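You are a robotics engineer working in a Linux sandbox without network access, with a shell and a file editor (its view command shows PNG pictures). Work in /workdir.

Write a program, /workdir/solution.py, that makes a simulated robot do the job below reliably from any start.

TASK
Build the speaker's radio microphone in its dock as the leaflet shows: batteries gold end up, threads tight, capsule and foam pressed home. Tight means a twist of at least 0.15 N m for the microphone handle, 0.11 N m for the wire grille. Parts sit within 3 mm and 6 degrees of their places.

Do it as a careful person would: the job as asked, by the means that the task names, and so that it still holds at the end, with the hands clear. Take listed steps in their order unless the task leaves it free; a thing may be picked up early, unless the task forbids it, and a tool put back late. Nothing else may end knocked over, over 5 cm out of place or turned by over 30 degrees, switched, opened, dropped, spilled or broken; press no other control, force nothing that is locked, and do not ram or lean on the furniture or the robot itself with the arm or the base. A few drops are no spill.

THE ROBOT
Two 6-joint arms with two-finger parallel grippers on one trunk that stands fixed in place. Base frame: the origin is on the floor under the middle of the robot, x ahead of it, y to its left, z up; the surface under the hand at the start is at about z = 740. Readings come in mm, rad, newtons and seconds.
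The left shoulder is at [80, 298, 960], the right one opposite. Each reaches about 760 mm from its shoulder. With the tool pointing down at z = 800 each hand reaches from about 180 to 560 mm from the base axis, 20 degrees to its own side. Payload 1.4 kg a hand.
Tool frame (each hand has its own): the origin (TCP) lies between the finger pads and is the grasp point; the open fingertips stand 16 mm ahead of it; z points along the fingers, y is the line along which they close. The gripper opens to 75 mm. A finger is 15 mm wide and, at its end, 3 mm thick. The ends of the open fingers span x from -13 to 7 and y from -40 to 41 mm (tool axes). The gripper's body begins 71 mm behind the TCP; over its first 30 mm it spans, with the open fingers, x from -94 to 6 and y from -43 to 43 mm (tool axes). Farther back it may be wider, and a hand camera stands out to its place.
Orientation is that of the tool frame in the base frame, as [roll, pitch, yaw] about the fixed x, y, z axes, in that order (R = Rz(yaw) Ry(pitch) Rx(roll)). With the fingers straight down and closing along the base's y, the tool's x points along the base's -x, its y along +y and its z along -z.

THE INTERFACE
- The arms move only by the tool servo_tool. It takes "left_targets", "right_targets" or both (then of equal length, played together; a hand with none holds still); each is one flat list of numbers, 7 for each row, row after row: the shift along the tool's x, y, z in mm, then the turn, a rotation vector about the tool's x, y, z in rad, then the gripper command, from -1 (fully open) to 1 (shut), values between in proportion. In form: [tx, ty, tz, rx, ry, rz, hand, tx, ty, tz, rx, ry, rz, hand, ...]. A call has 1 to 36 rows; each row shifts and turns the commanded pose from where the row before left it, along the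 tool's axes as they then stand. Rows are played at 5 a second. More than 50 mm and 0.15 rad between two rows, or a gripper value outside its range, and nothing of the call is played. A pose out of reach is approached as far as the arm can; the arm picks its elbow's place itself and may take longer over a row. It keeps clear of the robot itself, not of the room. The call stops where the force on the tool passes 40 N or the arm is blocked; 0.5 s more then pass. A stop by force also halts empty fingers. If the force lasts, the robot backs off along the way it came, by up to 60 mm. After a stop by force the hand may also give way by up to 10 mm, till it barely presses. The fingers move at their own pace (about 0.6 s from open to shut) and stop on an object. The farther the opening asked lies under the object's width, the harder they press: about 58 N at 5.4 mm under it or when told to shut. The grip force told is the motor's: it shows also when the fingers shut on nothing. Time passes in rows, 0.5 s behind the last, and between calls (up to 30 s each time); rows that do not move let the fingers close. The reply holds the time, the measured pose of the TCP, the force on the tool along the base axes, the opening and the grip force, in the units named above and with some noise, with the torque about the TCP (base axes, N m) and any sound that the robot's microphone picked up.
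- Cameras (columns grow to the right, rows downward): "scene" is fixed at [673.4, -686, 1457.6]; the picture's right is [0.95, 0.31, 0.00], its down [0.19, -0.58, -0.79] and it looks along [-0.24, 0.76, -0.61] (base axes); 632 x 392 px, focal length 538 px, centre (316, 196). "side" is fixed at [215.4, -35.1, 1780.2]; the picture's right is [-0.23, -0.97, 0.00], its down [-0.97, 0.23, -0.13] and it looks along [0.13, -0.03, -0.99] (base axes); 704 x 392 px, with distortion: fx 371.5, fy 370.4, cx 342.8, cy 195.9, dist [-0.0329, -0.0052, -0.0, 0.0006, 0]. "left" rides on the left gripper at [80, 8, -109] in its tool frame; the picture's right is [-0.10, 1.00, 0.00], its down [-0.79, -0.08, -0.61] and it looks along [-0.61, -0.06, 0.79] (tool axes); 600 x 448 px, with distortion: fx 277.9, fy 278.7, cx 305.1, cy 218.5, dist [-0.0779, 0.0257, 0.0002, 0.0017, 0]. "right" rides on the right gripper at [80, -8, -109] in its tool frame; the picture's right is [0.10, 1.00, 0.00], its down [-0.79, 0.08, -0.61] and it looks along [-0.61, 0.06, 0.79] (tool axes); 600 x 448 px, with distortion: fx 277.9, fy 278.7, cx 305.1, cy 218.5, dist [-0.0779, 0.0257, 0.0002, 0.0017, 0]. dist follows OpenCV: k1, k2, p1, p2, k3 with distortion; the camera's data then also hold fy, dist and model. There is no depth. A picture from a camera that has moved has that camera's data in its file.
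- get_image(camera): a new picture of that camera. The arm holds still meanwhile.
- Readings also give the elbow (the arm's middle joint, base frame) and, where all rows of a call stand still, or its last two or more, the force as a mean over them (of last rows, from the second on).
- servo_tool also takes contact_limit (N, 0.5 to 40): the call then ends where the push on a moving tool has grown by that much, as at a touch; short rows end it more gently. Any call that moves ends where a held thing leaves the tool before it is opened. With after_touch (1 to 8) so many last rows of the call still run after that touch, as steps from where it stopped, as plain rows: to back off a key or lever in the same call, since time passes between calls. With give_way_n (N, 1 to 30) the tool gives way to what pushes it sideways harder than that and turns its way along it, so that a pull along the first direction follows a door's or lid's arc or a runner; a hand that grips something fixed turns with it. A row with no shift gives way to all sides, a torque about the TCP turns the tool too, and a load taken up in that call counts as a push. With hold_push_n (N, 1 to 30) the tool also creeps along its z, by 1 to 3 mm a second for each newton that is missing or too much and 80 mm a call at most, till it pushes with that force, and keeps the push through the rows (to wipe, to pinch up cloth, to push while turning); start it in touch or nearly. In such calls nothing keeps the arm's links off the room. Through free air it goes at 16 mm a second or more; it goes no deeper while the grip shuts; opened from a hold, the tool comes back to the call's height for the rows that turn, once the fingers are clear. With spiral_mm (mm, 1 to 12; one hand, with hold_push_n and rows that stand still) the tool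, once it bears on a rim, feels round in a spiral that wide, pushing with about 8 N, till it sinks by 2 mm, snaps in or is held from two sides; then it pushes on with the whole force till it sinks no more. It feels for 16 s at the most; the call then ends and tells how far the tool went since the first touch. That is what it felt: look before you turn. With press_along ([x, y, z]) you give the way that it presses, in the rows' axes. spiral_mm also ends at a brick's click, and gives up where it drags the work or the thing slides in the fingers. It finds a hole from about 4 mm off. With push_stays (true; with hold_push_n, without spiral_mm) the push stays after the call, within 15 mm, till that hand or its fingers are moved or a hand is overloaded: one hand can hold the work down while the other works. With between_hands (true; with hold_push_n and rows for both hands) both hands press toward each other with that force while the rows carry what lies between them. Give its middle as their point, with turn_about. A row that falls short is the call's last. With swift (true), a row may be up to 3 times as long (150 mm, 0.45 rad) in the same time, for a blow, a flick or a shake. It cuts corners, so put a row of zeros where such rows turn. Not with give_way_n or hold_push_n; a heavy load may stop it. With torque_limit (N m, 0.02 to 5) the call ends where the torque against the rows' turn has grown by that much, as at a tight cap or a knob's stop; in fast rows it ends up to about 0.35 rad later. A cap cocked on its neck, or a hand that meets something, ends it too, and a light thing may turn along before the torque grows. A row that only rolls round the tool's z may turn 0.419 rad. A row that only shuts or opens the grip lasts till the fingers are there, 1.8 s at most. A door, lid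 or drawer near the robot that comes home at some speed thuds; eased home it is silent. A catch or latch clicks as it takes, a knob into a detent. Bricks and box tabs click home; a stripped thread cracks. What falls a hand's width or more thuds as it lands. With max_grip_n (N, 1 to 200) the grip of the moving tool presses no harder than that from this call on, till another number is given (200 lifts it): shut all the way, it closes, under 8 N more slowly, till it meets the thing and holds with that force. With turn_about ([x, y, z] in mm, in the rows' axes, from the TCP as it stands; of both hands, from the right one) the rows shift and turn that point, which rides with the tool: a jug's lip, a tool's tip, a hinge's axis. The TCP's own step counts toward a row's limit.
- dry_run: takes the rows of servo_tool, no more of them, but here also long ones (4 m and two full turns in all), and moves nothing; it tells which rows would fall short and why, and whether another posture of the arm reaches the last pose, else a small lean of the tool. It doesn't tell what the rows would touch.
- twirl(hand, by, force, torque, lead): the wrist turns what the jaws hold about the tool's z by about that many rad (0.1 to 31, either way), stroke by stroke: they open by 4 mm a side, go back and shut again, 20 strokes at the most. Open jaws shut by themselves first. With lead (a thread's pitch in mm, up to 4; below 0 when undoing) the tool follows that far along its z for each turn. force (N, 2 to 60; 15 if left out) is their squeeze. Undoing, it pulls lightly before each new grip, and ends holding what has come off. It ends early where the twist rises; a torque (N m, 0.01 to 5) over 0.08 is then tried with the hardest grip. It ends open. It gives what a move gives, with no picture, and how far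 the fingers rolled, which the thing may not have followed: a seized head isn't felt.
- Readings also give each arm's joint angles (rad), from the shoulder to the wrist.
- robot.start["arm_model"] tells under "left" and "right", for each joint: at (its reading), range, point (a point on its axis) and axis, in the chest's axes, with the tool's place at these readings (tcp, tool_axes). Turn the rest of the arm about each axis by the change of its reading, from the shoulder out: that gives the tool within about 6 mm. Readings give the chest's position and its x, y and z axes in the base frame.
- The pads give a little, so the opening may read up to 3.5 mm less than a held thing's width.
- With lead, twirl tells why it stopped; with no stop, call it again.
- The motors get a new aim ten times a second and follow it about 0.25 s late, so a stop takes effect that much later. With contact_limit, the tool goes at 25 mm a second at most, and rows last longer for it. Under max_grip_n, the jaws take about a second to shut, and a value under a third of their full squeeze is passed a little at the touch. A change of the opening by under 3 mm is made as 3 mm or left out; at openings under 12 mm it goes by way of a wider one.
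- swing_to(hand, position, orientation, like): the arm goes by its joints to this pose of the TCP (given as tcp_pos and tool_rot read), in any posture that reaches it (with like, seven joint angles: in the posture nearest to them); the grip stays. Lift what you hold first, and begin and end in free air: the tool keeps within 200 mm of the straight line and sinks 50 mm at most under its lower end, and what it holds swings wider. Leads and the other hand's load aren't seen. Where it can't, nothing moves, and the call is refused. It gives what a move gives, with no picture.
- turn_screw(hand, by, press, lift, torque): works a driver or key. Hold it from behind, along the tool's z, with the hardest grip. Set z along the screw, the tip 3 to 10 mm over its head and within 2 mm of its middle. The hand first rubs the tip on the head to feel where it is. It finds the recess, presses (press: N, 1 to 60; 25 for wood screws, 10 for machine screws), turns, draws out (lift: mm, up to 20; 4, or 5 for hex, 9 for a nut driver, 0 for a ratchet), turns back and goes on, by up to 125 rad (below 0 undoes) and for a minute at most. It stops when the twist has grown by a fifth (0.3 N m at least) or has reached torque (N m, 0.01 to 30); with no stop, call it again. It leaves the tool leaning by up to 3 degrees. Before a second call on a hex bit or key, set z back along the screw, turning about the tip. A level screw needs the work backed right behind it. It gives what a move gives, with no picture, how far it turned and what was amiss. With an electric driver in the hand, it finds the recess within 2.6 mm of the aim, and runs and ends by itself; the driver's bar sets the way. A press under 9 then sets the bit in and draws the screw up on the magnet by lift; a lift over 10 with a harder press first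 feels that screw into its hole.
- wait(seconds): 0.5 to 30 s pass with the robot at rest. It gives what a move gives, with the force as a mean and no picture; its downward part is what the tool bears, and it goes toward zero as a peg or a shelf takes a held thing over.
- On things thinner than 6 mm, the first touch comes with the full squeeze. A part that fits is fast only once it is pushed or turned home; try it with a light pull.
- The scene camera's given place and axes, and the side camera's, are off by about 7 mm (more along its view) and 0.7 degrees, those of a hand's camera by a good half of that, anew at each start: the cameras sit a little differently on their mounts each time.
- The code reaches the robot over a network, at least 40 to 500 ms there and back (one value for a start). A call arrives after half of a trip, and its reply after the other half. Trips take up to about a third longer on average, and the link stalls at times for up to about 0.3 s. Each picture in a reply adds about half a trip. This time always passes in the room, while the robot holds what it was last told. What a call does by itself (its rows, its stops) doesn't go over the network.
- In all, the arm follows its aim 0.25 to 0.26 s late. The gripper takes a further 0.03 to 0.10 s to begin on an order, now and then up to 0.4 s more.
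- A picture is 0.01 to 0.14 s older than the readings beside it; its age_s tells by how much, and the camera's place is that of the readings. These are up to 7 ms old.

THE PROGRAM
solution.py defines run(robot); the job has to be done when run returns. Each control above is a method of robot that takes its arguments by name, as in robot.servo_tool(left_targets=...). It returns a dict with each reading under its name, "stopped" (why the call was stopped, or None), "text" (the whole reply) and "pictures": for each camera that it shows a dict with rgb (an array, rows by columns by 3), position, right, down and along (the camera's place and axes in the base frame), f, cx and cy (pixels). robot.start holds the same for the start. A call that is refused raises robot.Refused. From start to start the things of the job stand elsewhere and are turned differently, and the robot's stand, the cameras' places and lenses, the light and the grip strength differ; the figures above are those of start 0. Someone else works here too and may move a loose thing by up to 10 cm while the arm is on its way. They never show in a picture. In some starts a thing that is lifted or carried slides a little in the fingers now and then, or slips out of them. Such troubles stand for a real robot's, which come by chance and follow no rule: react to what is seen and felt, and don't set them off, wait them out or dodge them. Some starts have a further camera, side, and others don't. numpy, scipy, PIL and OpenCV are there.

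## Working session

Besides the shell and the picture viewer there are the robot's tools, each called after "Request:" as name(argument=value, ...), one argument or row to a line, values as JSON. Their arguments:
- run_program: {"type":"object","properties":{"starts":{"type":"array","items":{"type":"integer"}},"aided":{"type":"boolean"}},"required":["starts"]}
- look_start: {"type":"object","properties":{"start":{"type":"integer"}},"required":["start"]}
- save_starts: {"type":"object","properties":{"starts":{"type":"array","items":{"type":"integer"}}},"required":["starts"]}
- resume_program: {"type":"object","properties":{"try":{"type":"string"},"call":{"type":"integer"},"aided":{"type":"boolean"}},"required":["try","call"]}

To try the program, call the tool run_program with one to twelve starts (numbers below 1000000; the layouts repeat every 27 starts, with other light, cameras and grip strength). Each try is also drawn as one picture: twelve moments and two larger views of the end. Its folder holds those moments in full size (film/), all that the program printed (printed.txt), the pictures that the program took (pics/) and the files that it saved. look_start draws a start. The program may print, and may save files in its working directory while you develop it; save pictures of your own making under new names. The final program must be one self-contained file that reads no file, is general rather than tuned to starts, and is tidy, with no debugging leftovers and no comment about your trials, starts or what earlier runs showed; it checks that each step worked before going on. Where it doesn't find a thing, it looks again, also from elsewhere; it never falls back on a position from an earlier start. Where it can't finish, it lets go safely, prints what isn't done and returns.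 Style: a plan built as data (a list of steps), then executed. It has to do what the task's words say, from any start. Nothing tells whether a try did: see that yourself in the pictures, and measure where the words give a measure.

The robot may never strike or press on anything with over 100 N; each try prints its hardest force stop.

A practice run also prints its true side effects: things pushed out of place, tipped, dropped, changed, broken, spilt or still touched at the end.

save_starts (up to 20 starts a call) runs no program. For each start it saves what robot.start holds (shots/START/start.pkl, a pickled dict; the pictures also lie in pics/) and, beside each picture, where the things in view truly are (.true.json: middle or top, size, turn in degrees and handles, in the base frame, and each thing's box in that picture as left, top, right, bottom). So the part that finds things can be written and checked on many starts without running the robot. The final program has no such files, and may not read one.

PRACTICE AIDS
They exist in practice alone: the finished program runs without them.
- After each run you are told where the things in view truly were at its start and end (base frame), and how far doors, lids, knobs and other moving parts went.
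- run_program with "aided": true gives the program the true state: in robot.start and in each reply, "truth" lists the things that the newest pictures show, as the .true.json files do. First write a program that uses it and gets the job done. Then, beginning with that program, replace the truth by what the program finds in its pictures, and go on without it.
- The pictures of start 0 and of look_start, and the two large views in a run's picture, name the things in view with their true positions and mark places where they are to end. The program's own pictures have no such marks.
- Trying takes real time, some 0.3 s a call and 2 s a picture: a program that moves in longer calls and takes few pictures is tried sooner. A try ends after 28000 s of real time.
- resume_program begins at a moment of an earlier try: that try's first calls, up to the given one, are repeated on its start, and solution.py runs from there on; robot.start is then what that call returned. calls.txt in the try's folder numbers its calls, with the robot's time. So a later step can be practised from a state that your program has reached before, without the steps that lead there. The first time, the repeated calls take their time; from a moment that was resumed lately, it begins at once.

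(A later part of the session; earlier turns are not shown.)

```bash
cd /workdir && ls && wc -l src/*.py
```

```text
pics
runs
shots
solution.py
solution_v1.py
src
src_ctx4
src_ctx5
src_ctx6
src_ctx7
src_ctx8
src_run043
src_run045
start0
tools
view
    73 src/a_geo.py
    77 src/b_chain.py
   172 src/c_shapes.py
   100 src/d_picture.py
   275 src/e_belief.py
   183 src/f_arm.py
   189 src/g_cell.py
   313 src/h_finding.py
   267 src/i_planning.py
   195 src/j_handling.py
   216 src/k_mating.py
    90 src/l_job.py
  2150 total
```

```bash
cd /workdir && cat src/i_planning.py
```

```text
# ---------------------------------------------------------------- choosing grasps

PITCHES = np.radians([0, 7, -7, *range(15, 136, 15), *range(-15, -136, -15)])
PAD_SPOTS = [(0, 0), (0, 6), (0, 11), (2, 13), (-2, 13)]
HOP, SHOVE = 7., 35.
# A part may be laid down at these slopes, at these costs. The grille tends to roll away, unless its BALL lies in the
# CRADLE that the bore of the capsule holder makes.
LYING = {90: 1, 79: 14, 119: 12}
BALL, CRADLE = 28.6 * Z, 38.3 * Z
TIP = frame([-.5, 0, -15.2])
Hold = namedtuple('Hold', 'pose cost slant')
Grip = namedtuple('Grip', 'width give force holds leeway', defaults=[2.2])
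Goal = namedtuple('Goal', 'pose rise')
Grasps = namedtuple('Grasps', 'poses cost slant grip opening')
Choice = namedtuple('Choice', 'cost arm grasp grip opening direct')


def across(*heights):
    return [Hold(frame(h * Z) @ turn(Y, pitch) @ DOWN @ frame([-x, 0, -ahead]), ahead / 12 + .1 * i, abs(pitch))
            for i, h in enumerate(heights) for pitch in PITCHES for x, ahead in PAD_SPOTS]


def endwise(length):
    return [Hold(frame(length / 2 * Z) @ turn(X, side * np.pi / 2) @ frame([-x, 0, -ahead]), 4 + ahead / 12, np.pi)
            for side in (-1, 1) for x, ahead in PAD_SPOTS]


def by_wall(radius):
    """One fingertip in the bore, only half way down, so that the ring can start onto the neck."""
    return [Hold(frame([0, side * radius, 4.6 + 3 * abs(pitch)]) @ turn(Y, pitch) @ DOWN @ frame([1, 0, -15.2]), 0, abs(pitch))
            for side in (-1, 1) for pitch in np.radians([0, -7, 7, -15])]


# A part is joined in its first grip, slanted by SLANTS at most if that can be helped; a second grip only shifts it.
GRIPS = {
    'dock': [Grip(62, 5, 58, across(24))],
    'barrel': [Grip(36, 5, 45, across(56, 42))],
    'battery': [Grip(13.4, 4, 25, across(42, 28)), Grip(50, 5, 15, endwise(50))],
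    'handle': [Grip(38, 5, 58, across(66, 45))],
    'six-sided ring': [Grip(8, 6, 10, by_wall(18), 1.2), Grip(44, 16, 4, across(5))],
    'channel ring': [Grip(39.7, 5, 15, across(5))],
    'capsule': [Grip(22.4, 4, 45, across(20)), Grip(32, 5, 20, endwise(32))],
    'grille': [Grip(47.4, 6, 40, across(27))],
    'foam': [Grip(58.5, 20, 3, across(20))],
}
SLANTS = {'dock': .9, 'barrel': .7, 'battery': .7, 'handle': 1.6, 'six-sided ring': .3, 'channel ring': .6,
          'capsule': 1.6, 'grille': .6, 'foam': .8}


def grasps(name, grip, spare):
    """Tool poses on a part, by spin and kind, with the cost of each and each kind's slant to the part's axis."""
    shape, opening = SHAPES[name], min(grip.width + spare, FULL_OPENING)
    G, cost, slant = (np.array(column) for column in zip(*grip.holds))
    balls = hand_balls(opening + 7 * (shape.folds == 6))
    clear = ((shape.gap(apply(G, balls[:, :3])) - balls[:, 3]).min(1) > 1) | (G[:, 1, 3] ** 2 > 100) & (shape.folds == 6)
    on_flats = (np.arange(24) % 4 == 2) | (shape.folds != 6)
    return Grasps(SPINS[:, None] @ G[clear], np.where(on_flats[:, None], cost[clear], np.inf), slant[clear], grip, opening)


def headroom(shape, W, T):
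    """How far the hand must rise from T for its fingertips to clear a shape at W."""
    top = apply(W, shape.skin)[..., 2].max(-1)
    return np.maximum(top - apply(T, [[-6, 0, 15], [7, 0, 15]])[..., 2].min(-1) + 14, 40)


def sunk(T, opening):
    """How far the hand would reach into the table at each tool pose."""
    balls = hand_balls(opening)
    lowest = (T[..., 2, :3] @ balls[:, :3].T - balls[:, 3] * np.where(balls[:, 3] > 4, 1.5, 1)).min(-1)
    return TABLE + .4 - lowest - T[..., 2, 3]


class Planner(Finder):
    """Finds the hand and grasp that bring a part to its goal, by way of the table where no single grasp serves."""

    def strain(self, arm, T, rise, opening, weight=0):
        """A cost for working at each tool pose and `rise` above it; endless where that cannot be done."""
        fine = (sunk(T, opening) <= 0) & (T[..., 2, 2] < .05)
        T, rise = T[fine], np.broadcast_to(rise, fine.shape)[fine]
        cost = np.full(fine.shape, np.inf)
        if len(T):
            lifted = arm.ik(raised(T, rise))
            room = np.minimum(arm.room(arm.ik(T)), arm.room(lifted))
            tight = 8 * np.maximum(.15 - room, 0) + 300 * np.maximum(.045 - room, 0)
            askew = 2 * (1 + T[:, 2, 2]) + 30 * np.maximum(np.abs(T[:, 2, 1]) - .12, 0)
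            sagging = 200 * np.maximum(arm.sag(lifted, weight) - MOST_SAG, 0) if weight > 5 else 0
            cost[fine] = np.where(room > .006, tight + askew + sagging, np.inf)
        return cost

    def crowding(self, arm, T, rise, opening, own=(), close=()):
        """A cost for the nearness of things on the way down to each tool pose; fingers may come near `close` ones."""
        gap = np.full(len(T), np.inf)
        for share in (0, .5, 1):
            q = np.nan_to_num(arm.ik(raised(T, share * np.asarray(rise))))
            gap = np.minimum(gap, self.clearance(arm, q, opening, [*own, *close], alone=True))
        balls = hand_balls(opening)
        for thing in close:
            if thing not in own:
                gaps = thing.shape.gap(apply(inv(thing.world()) @ raised(T, 3), balls[:, :3])) - balls[:, 3]
                gap = np.minimum(gap, (gaps + np.where(balls[:, 3] < 4, 3, -3)).min(1).clip(max=5) * 3 - 6)
        return np.where(gap > 0, np.maximum(14 - gap, 0) / 5 + 3 * np.maximum(4 - gap, 0), np.inf)

    def workable(self, arm, T, rise, opening, own=(), close=()):
        cost = self.strain(arm, T, rise, opening, WEIGHTS.get(own[0].name, 0) if len(own) == 1 else 0)
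        fine = np.isfinite(cost)
        if fine.any():
            cost[fine] += self.crowding(arm, T[fine], np.broadcast_to(rise, fine.shape)[fine], opening, own, close)
        return cost

    def free_spots(self, thing, margin):
        """Places on the table among the things, with the gap that a thing's middle would have there."""
        xs = np.arange(self.low[0] + margin / 6, min(self.high[0] - margin, self.low[0] + DEPTH), 12)
        ys = np.arange(self.low[1] + margin, self.high[1] - margin, 12)
        P = np.stack(np.meshgrid(xs, ys, [TABLE + 5]), -1).reshape(-1, 3)
        others = [t for t in self.known() if t is not thing and not t.parent]
        gaps = [norm((P - t.middle())[:, :2]) - t.shape.radius - 45 * (t.name == 'dock')
                if t.pose[2, 2] > .9 and t.name in PARTS else t.shape.gap(apply(inv(t.pose), P)) for t in others]
        return P, np.min([np.full(len(P), 500), *gaps], 0)

    def way_stations(self, thing):
        """Poses in which a part may be set down to be taken anew, upright or lying, each with a cost."""
        P, gap = self.free_spots(thing, max(thing.shape.radius, 25))
        gap = gap - max(thing.shape.size, 30)
        reach = np.sort([norm((P - arm.base.pose[:3, 3])[:, :2]) for arm in self.arms], 0)
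        cost = np.maximum(45 - gap, 0) / 12 + np.maximum(reach[1] - 430, 0) / 120 + np.abs(reach[0] - 380) / 150
        cost += sum(3 * (norm((P - place)[:, :2]) < 50) for place in thing.stops) + np.where(gap < 8, np.inf, 0)
        stations, upright = [], thing.world()[2, 2] > .9
        for rank in range(8):
            i = cost.argmin()
            if np.isfinite(cost[i]):
                extra = max(45 - gap[i], 0) / 12
                stations.append((resting(thing.shape, P[i]), extra))
                stations += [(resting(thing.shape, P[i], spin @ turn(Y, np.radians(slope))), extra + risk + 9 * upright)
                             for spin in SPINS[::3] for slope, risk in LYING.items()
                             if slope in SLOPES[thing.name] and rank < 3]
                cost[norm(P - P[i]) < 70] = np.inf
        holder = self.things[-1]
        if thing.name == 'grille' and not upright and holder.known:
            extra = 1 + sum(3 * (norm((holder.middle() - place)[:2]) < 30) for place in thing.stops)
            stations += [(holder.pose @ frame(CRADLE) @ spin @ turn(Y, slope) @ frame(-BALL), extra)
                         for spin in SPINS for slope in np.radians([83, 95, 110, 125])]
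        return stations

    def strains(self, thing, pose, grasp):
        """By arm, spin and kind of grasp, the cost of holding the part at that pose."""
        T, weight = pose @ grasp.poses, WEIGHTS.get(thing.name, 0)
        return np.array([self.strain(arm, T, headroom(thing.shape, pose, T), grasp.opening, weight) for arm in self.arms])

    def finishes(self, thing, goal, grasp):
        """Likewise for its goal, where it may be turned about its axis as its seat allows."""
        slant, T = SLANTS[thing.name], goal.pose @ grasp.poses
        rise, fit = np.maximum(headroom(thing.shape, goal.pose, T), goal.rise), grasp.slant < 1.9
        cost = np.full((2, *rise.shape), np.inf)
        for a, arm in enumerate(self.arms):
            cost[a][:, fit] = self.workable(arm, T[:, fit], rise[:, fit], grasp.grip.width + 8, [thing], self.stack())
        cost += np.where(grasp.slant > slant, 11 + 3 * (grasp.slant - slant), 4 * (grasp.slant / slant) ** 2)
        return np.minimum(cost, np.roll(cost, 12, 1)) if thing.name == 'barrel' else cost.min(1, keepdims=True)

    def detours(self, thing, goal):
        """The way stations, each with the cost of going on from there to the goal."""
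        stations, grasp = self.way_stations(thing), grasps(thing.name, GRIPS[thing.name][0], 16)
        onward = end = self.finishes(thing, goal, grasp).min(1, keepdims=True)
        there = [self.strains(thing, pose, grasp).min(1, keepdims=True) + extra for pose, extra in stations]
        for _ in range(2):
            rest = [(cost + grasp.cost.min(0) + onward).min() + HOP for cost in there]
            onward = np.min([end] + [cost + r for cost, r in zip(there, rest)], 0)
        return [(pose, extra + r) for (pose, extra), r in zip(stations, rest) if np.isfinite(r)]

    def cheapest(self, thing, grasp, onward, best, direct):
        """Improves on a choice if one of these grasps, with that cost of going on, can."""
        W, near = thing.world(), self.stack() if thing.parent else ()
        for arm, total in zip(self.arms, self.strains(thing, W, grasp) + grasp.cost + onward):
            order = np.argsort(total, None)
            for first in range(0, len(order), 100):
                i = np.unravel_index(order[first:first + 100], total.shape)
                if total[i][0] < best.cost:
                    T = W @ grasp.poses[i]
                    cost = total[i] + self.crowding(arm, T, headroom(thing.shape, W, T), grasp.opening, [thing], near)
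                    for failed in thing.failed_grasps:
                        cost += 5 * ((np.abs(T - failed) * [40, 40, 40, 1]).max((1, 2)) < 25)
                    if cost.min() < best.cost:
                        best = Choice(cost.min(), arm, grasp.poses[i][cost.argmin()], grasp.grip, grasp.opening, direct)
        return best

    def choose(self, thing, goal=None):
        """The best way to take a part for that goal or, with none, to set it aside; and where it may be set down."""
        kinds = [(grasps(thing.name, grip, spare), penalty) for grip in GRIPS[thing.name] for spare, penalty in ((20, 0), (9, 4))]
        best, stations = Choice(np.inf, None, None, None, None, False), []
        for grasp, penalty in kinds[:2] if goal else ():
            if best.cost > penalty + 2:
                best = self.cheapest(thing, grasp, self.finishes(thing, goal, grasp) + penalty, best, True)
        if best.cost > HOP + 2:
            stations = self.detours(thing, goal) if goal else self.way_stations(thing)
            for grasp, penalty in kinds if stations else ():
                if best.cost > HOP + penalty + 2:
                    onward = [self.strains(thing, pose, grasp).min(1, keepdims=True) + rest for pose, rest in stations]
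                    best = self.cheapest(thing, grasp, np.min(onward, 0) + penalty, best, False)
        return best, stations

    def hindrance(self, thing, goal, cost):
        """A loose part without which this one could be taken at a much lower cost."""
        loose = [t for t in self.known() if t.name in PARTS[1:] and t is not thing and not t.parent]
        for other in sorted(loose, key=lambda t: norm(t.middle() - thing.middle()))[:3]:
            pose, other.pose = other.pose, None
            freed = self.choose(thing, goal)[0].cost
            other.pose = pose
            if freed + HOP + 3 < cost and self.choose(other)[0].cost < 10:
                return other
        return None

    def leeway(self, thing, shift=np.zeros(3)):
        """The gap that a part would have to the other things if it were shifted."""
        P = apply(thing.world(), thing.shape.skin) + shift
        return min(t.shape.gap(apply(inv(t.world()), P)).min() for t in self.known() if t is not thing)

    def best_shove(self, thing):
        """The arm, its first pose and the stroke with which shut fingertips push a part into the open."""
        middle, top = thing.middle(), apply(thing.world(), thing.shape.skin)[:, 2].max()
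        turns = (SPINS[::2, None] @ turn(Y, np.radians([0, -20, -40])) @ DOWN @ SPINS[::6, None, None] @ TIP).reshape(-1, 4, 4)
        best, best_cost = None, 40
        for way in SPINS[:, :3, 0]:
            end = (middle + SHOVE * way)[:2]
            if self.leeway(thing, 10 * way) > self.leeway(thing) - 2 and (end > self.low).all() and (end < self.high).all():
                gain = min(self.leeway(thing, SHOVE * way), 25) - 8 * abs(way @ thing.world()[:3, 2])
                for extra, level in ((0, max(top - 7, middle[2])), (3, middle[2] - 2)):
                    line = np.r_[middle[:2], level] - np.outer(np.arange(80), way)
                    T = frame(line[(thing.shape.gap(apply(inv(thing.world()), line)) > 10).argmax()]) @ turns
                    for arm in self.arms:
                        cost = self.workable(arm, T, 45, 0) + extra - gain
                        if cost.min() < best_cost:
                            cost += self.workable(arm, frame((SHOVE + 5) * way) @ T, 45, 0, [thing])
                            if cost.min() < best_cost:
                                best, best_cost = (arm, T[cost.argmin()], (SHOVE + 5) * way), cost.min()
        return best

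    def shadow(self, thing, P):
        """What it would cost to fetch a part with the microphone standing at each of those places."""
        grip = GRIPS[thing.name][-(thing.shape.folds == 6)]
        grasp, costs = grasps(thing.name, grip, 12), [np.full(len(P), 40)]
        T = thing.world() @ grasp.poses
        for arm in self.arms:
            hop = np.clip((norm((P - arm.base.pose[:3, 3])[:, :2]) - 420) / 100, 0, 1)
            cost = self.strain(arm, T, 40, grasp.opening) + grasp.cost
            fine = np.flatnonzero(np.isfinite(cost))
            fine = fine[::len(fine) // 150 + 1]
            if len(fine):
                poses, askew = T.reshape(-1, 4, 4)[fine], grasp.slant[fine % T.shape[1]] > SLANTS[thing.name]
                cost = cost.ravel()[fine] + self.crowding(arm, poses, 40, grasp.opening, [thing, self.dock])
                centres, r = arm.balls(arm.ik(poses), grasp.opening)
                for C, c, regrasp in zip(centres[:, r > 6], cost, askew):
                    width = np.where(C[:, 2] - r[r > 6] < TABLE + 25, 56, 28) + r[r > 6] - 300 * (C[:, 2] > TABLE + 270)
                    gap = (norm(P[:, None, :2] - C[:, :2]) - width).min(1)
                    costs.append(c + np.where(gap > 4, np.maximum(30 - gap, 0) / 10, 30) + HOP * np.maximum(hop, regrasp))
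        return np.min(costs, 0)

    def site(self, dock):
        """Where the dock should stand: in good reach from above, and out of the way to the other parts."""
        P, gap = self.free_spots(dock, 56)
        P, gap = np.vstack([P[gap > 64], dock.middle()]), np.r_[gap[gap > 64], 100]
        reach = np.min([norm((P - arm.base.pose[:3, 3])[:, :2]) for arm in self.arms], 0)
        cost = np.maximum(reach - 330, 0) ** 2 / 400 + np.maximum(270 - reach, 0) / 5
        cost += np.maximum(90 - gap, 0) / 10 + np.maximum(290 - P[:, 0], 0) / 8
        cost[:-1] += HOP
        for thing in self.known():
            if thing.name in PARTS[1:]:
                cost += self.shadow(thing, P)
        return frame([*P[cost.argmin(), :2], TABLE])
```

```bash
cd /workdir && cat src/j_handling.py src/l_job.py
```

```text
# ---------------------------------------------------------------- picking and placing

class Handler(Planner):
    def refit(self, view, thing):
        """Seeks a held part that has slid or swung in the fingers."""
        pose, tries = thing.pose, []
        for swing in np.radians(np.arange(-60, 61, 12)):
            thing.pose = turn(Y, swing) @ pose
            fit = view.fit(thing, 6 * thing.play())
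            tries.append((fit.score * fit.share ** .2 - .15 * abs(swing) if fit else 0, thing.pose))
        score, moved = max(tries, key=lambda t: t[0])
        thing.pose = pose
        if score > max(view.seen[thing].score + .1, .45):
            thing.pose, thing.sighted = moved, False
            thing.loosen(6 * thing.play())
            view.track(thing)

    def find_socket(self, view):
        """The dock's turn shows by its socket alone, so that is sought all round."""
        (_, M, blockers), doubt = view.setting(self.dock), np.diag([.5, .5, .3, 0, 0, .08]) ** 2
        fits = [(view.fit_shape(SOCKET, M @ turn(Z, a), blockers, doubt, False), a) for a in np.radians(range(-84, 90, 12))]
        score, angle = max([(0, 0)] + [(fit.score, a + fit.step[5]) for fit, a in fits if fit and fit.count > 20])
        if score > .5 and abs(angle) > .04:
            self.dock.pose = self.dock.pose @ turn(Z, angle)
            self.dock.loosen(self.dock.spread([0, 0, 0, 0, 0, .03]))

    def belies(self, view, thing):
        """Tells whether a picture speaks against a thing's place. The dock is also borne out by what stands on it."""
        witnesses = self.stack() if thing is self.dock else [thing]
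        return view.shows(thing, .3) and all(view.seen[t].score < .35 for t in witnesses if view.shows(t, .3))

    def confirm(self, arm, *things):
        """Takes a picture, and makes sure that those things and the load, unless squashed, are where they should be."""
        for _ in range(2):
            if arm.load and not arm.holds():
                raise Setback(f'the {arm.load.name} has slipped out')
            view, load = self.look(arm), arm.load if arm.load and arm.grip.give < 10 else None
            if view.shows(load, .15) and view.seen[load].score < .45 and not load.shape.ball:
                self.refit(view, load)
            astray = [t for t in (load, *things) if self.belies(view, t)]
            if not astray:
                if self.stack() == [self.dock] and view.shows(self.dock, .3):
                    self.find_socket(view)
                return view
            self.call('wait', seconds=1)
        raise Setback(f'the {astray[0].name} is not where it should be')

    def locate(self, arm, thing):
        """Looks at a part till it stands still, and takes it to lie the other way round if it shows better so."""
        for _ in range(4):
            before = thing.middle()
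            view = self.confirm(arm, thing)
            if norm(thing.middle() - before) < 4:
                break
        if thing.name in REVERSIBLE and not thing.parent and view.shows(thing):
            belief, score = self.belief.snapshot(), view.seen[thing].score
            thing.lay(thing.pose @ turn(Y, np.pi, thing.shape.middle), 6, .15)
            view.track(thing)
            if not view.shows(thing) or view.seen[thing].score < score + .12:
                self.belief.restore(belief)

    def come_down(self, arm, goal):
        """Lowers the open hand, the last stretch slowly."""
        self.slide(arm, raised(goal, 9), .45)
        self.slide(arm, goal, .15)
        self.settle(arm, goal, 3, 3)
        self.settle(arm, goal, 5, 2)
        if norm((arm.world() - goal)[:3, 3]) > 6:
            raise Setback(f'something is in the way of the {arm.name} hand')

    def pick(self, thing, choice):
        """Takes a part up; tells whether it still lay as the grasp was chosen for."""
        arm, planned = choice.arm, thing.world() @ choice.grasp
        self.park(self.other(arm))
        arm.opening = choice.opening
        rise = headroom(thing.shape, thing.world(), planned)
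        self.travel(arm, arm.reach(raised(planned, rise)))
        self.locate(arm, thing)
        if norm(unstep(inv(planned) @ thing.world() @ choice.grasp) * [1, 1, 1, 40, 40, 40]) > 12:
            return False
        self.settle(arm, raised(thing.world() @ choice.grasp, rise), 4, 2)
        self.come_down(arm, thing.world() @ choice.grasp)
        self.confirm(arm, thing)
        goal = thing.world() @ choice.grasp
        self.settle(arm, goal, choice.grip.leeway, 4)
        self.clasp(arm, choice.grip)
        if not arm.holds():
            raise Setback(f'the {thing.name} was missed')
        held = inv(arm.world()) @ thing.world()
        axis, middle = held[:3, 2], apply(held, thing.shape.middle)
        squared = unit(axis * ([0, 1, 0] if abs(axis[1]) > .7 else [1, 0, 1]))
        aside = apply(inv(choice.grasp), thing.shape.middle)[1]
        swings = np.multiply([.01 + abs(aside) / 400, .025, .03], not thing.shape.ball)
        thing.put(arm, frame((aside - middle[1]) * Y) @ turn(np.cross(axis, squared), 1., middle) @ held,
                  [1, .3 + abs(aside) / 25, .8, *swings], frame(middle))
        arm.load, thing.seat = thing, None
        self.slide(arm, raised(goal, rise), .5)
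        self.settle(arm, raised(goal, rise), 6, 2)
        self.confirm(arm)
        return True

    def carry(self, arm, poses, rise, cost=0):
        """Brings the held part over the best of those poses, and tells which that is."""
        thing = arm.load
        T = poses @ inv(thing.pose)
        drop = np.clip(sunk(T, arm.width + 8) + .01, 0, 6)
        rises = np.maximum(headroom(thing.shape, poses, T), rise)
        cost = cost + drop + self.workable(arm, raised(T, drop), rises - drop, arm.width + 8, [thing], self.stack())
        cost += .3 * np.abs(np.nan_to_num(arm.ik(T)[:, 5]))
        i = cost.argmin()
        if not np.isfinite(cost[i]):
            raise Setback(f'the {thing.name} cannot be put there as it is held')
        self.travel(arm, arm.reach(raised(T[i], rise)))
        return i

    def line_up(self, arm, goal):
        """Holds the hand at a goal that each new picture may correct."""
        for _ in range(3):
            self.slide(arm, goal(), .3)
            self.settle(arm, goal(), 1.1, 3)
            self.confirm(arm, self.dock)
            if arm.miss(goal()) < 1.8:
                break

    def let_go(self, arm, thing, spare=16):
        """Opens, and lifts the hand clear of the part."""
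        self.open(arm, arm.grip.width + spare if arm.grip else arm.opening)
        arm.load = None
        self.slide(arm, raised(arm.world(), headroom(thing.shape, thing.world(), arm.world())), .45)

    def set_down(self, arm, stations, blind=False):
        """Puts the held part on the table at the best of those poses, each given with a cost."""
        thing = arm.load
        poses = np.concatenate([pose @ SPINS for pose, _ in stations])
        pose = poses[self.carry(arm, poses, 40, np.repeat([cost for _, cost in stations], len(SPINS)))]
        if not blind:
            self.confirm(arm)
        self.slide(arm, raised(pose, 8) @ inv(thing.pose), .45)
        if thing.shape.ball and not blind:
            self.line_up(arm, lambda: raised(pose, 4) @ inv(thing.pose))
        goal = pose @ inv(thing.pose)
        self.settle(arm, raised(goal, 6), 3, 1)
        self.slide(arm, raised(goal, -2.5), .12, free=False, push=thing.shape.ball * 1.5)
        self.follow(arm, [arm.q], free=False, push=arm.burden() + .5)
        thing.lay(pose, 3, .06)
        thing.stops.append(thing.middle())
        self.let_go(arm, thing)
        self.confirm(arm, thing)

    def shove(self, thing):
        """Pushes a part that lies hemmed in out into the open, or tips one that stands on its head, if it can."""
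        low = not thing.parent and thing.middle()[2] < TABLE + 55
        if low and (self.leeway(thing) < 12 or thing.pose[2, 2] < -.9) and (shove := self.best_shove(thing)):
            arm, first, stroke = shove
            self.park(self.other(arm))
            arm.opening = 0
            self.travel(arm, arm.reach(raised(first, 45)))
            self.confirm(arm, thing)
            self.come_down(arm, first)
            self.slide(arm, frame(stroke) @ first, .12, free=False)
            thing.pose = None
            raise Setback(f'the {thing.name} had to be pushed clear')

    def fetch(self, thing, goal):
        """Gets a part into a hand that can take it to its goal."""
        for _ in range(8):
            part, (choice, stations) = thing, self.choose(thing, goal)
            if choice.cost > 2.5 * HOP and (other := self.hindrance(thing, goal, choice.cost)):
                part, (choice, stations) = other, self.choose(other)
            if choice.cost > 3.5 * HOP:
                self.shove(thing)
            if not choice.arm:
                raise Setback(f'no hand can take the {thing.name}')
            part.failed_grasps.append(part.world() @ choice.grasp)
            taken = self.pick(part, choice)
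            part.failed_grasps.pop()
            if taken and choice.direct:
                return choice.arm
            if taken:
                self.set_down(choice.arm, stations)
        raise Setback(f'the {thing.name} does not come into a fit grasp')

    def free_hand(self, arm, blind):
        """Sets down what the hand still holds, in a steady pose if it can, opens it and lifts it clear."""
        thing = arm.load
        if thing and (not arm.holds() or 'left the tool' in str(self.reply.get('stopped'))):
            thing.pose = thing.parent = arm.load = None
        if arm.grip and not arm.load:
            self.open(arm, arm.width + 14)
        self.back_off(arm)
        if arm.load:
            stations, hanging = self.way_stations(thing), SPINS[::6] @ DOWN @ frame(R=thing.pose[:3, :3])
            anyhow = [(resting(thing.shape, pose[:3, 3], attitude), cost + 40)
                      for pose, cost in stations if pose[2, 2] > .9 for attitude in hanging]
            self.set_down(arm, stations + anyhow, blind)
# ---------------------------------------------------------------- the job

# Each part goes to its seat on the host; then the named method sees it home, with those settings.
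Step = namedtuple('Step', 'part host seat finish settings', defaults=[{}])
PLAN = [
    Step('dock', None, None, 'check'),
    Step('barrel', 'dock', (0, 0, 9.3), 'check'),
    Step('battery', 'barrel', (-7.98, 0, 39), 'check'),
    Step('battery', 'barrel', (7.98, 0, 39), 'check'),
    Step('handle', 'barrel', (0, 0, 65.8), 'screw', {'torque': .35}),
    Step('six-sided ring', 'handle', (0, 0, 78.2), 'tamp', {'opening': 35}),
    Step('channel ring', 'handle', (0, 0, 87), 'tamp', {'opening': 35}),
    Step('capsule', 'handle', (0, 0, 96.6), 'press', {'opening': 4}),
    Step('grille', 'handle', (0, 0, 96), 'screw', {'torque': .3}),
    Step('foam', 'grille', (0, 0, 13.5), 'press', {'opening': 22}),
]
TRIES_A_STEP = 7


class Job(Builder):
    def do(self, step, thing):
        if any(arm.load for arm in self.arms):
            raise Setback('a hand is still full')
        if not thing.known:
            raise Setback(f'the {thing.name} is not found')
        if step.host is None:
            site = self.site(thing)
            if norm((site - thing.world())[:2, 3]) > 5:
                self.set_down(self.fetch(thing, Goal(site, 40)), [(site, 0)])
        elif thing.seat is None or not thing.stacked:
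            self.place(thing, self.things[PARTS.index(step.host)], frame(step.seat))
        getattr(self, step.finish)(thing, **step.settings)
        thing.done = True

    def attempt(self, action, *arguments):
        """Runs an action; tells whether it went through, and prints the trouble if not."""
        try:
            action(*arguments)
            return True
        except Exception as trouble:
            print(f'Setback: {trouble}.')
            return False

    def prepare(self):
        views = self.sweep(*SWEEPS[0])
        for _ in range(2):
            self.hunt(views, set(SHAPES))
        if not self.known():
            raise Setback('nothing is found on the table')
        self.measure_field(views)
        self.measure_field(self.survey(views, SWEEPS[1:]))

    def recover(self, thing):
        """Frees the hands, and looks anew at the part and at where the hand was."""
        arm = self.active
        hand = np.r_[arm.world()[:2, 3], TABLE + 20]
        for blind in (False, True, True, True):
            if self.attempt(self.free_hand, arm, blind):
                places = [thing.middle()] if thing.known else []
                if not places or norm((places[0] - hand)[:2]) > 120:
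                    places.append(hand)
                if self.attempt(self.review, places):
                    return
                arm = self.active

    def work(self, plan):
        """Takes the first step that is not done, till all are done or one has failed too often."""
        failures = dict.fromkeys(self.things, 0)
        while undone := [(step, thing) for step, thing in zip(plan, self.things) if not thing.done]:
            step, thing = undone[0]
            if not self.attempt(self.do, step, thing):
                failures[thing] += 1
                if failures[thing] == TRIES_A_STEP:
                    return
                self.recover(thing)

    def execute(self, plan):
        if any(self.attempt(self.prepare) for _ in range(3)):
            self.work(plan)
        for arm in (self.active, self.other(self.active)):
            for _ in range(3):
                if arm.grip:
                    self.attempt(self.free_hand, arm, True)
            self.attempt(self.park, arm)
        undone = [step.part for step, thing in zip(plan, self.things) if not thing.done]
        print('Not done: ' + ', '.join(undone) + '.' if undone else 'The microphone is built.')


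def run(robot):
    Job(robot).execute(PLAN)
```

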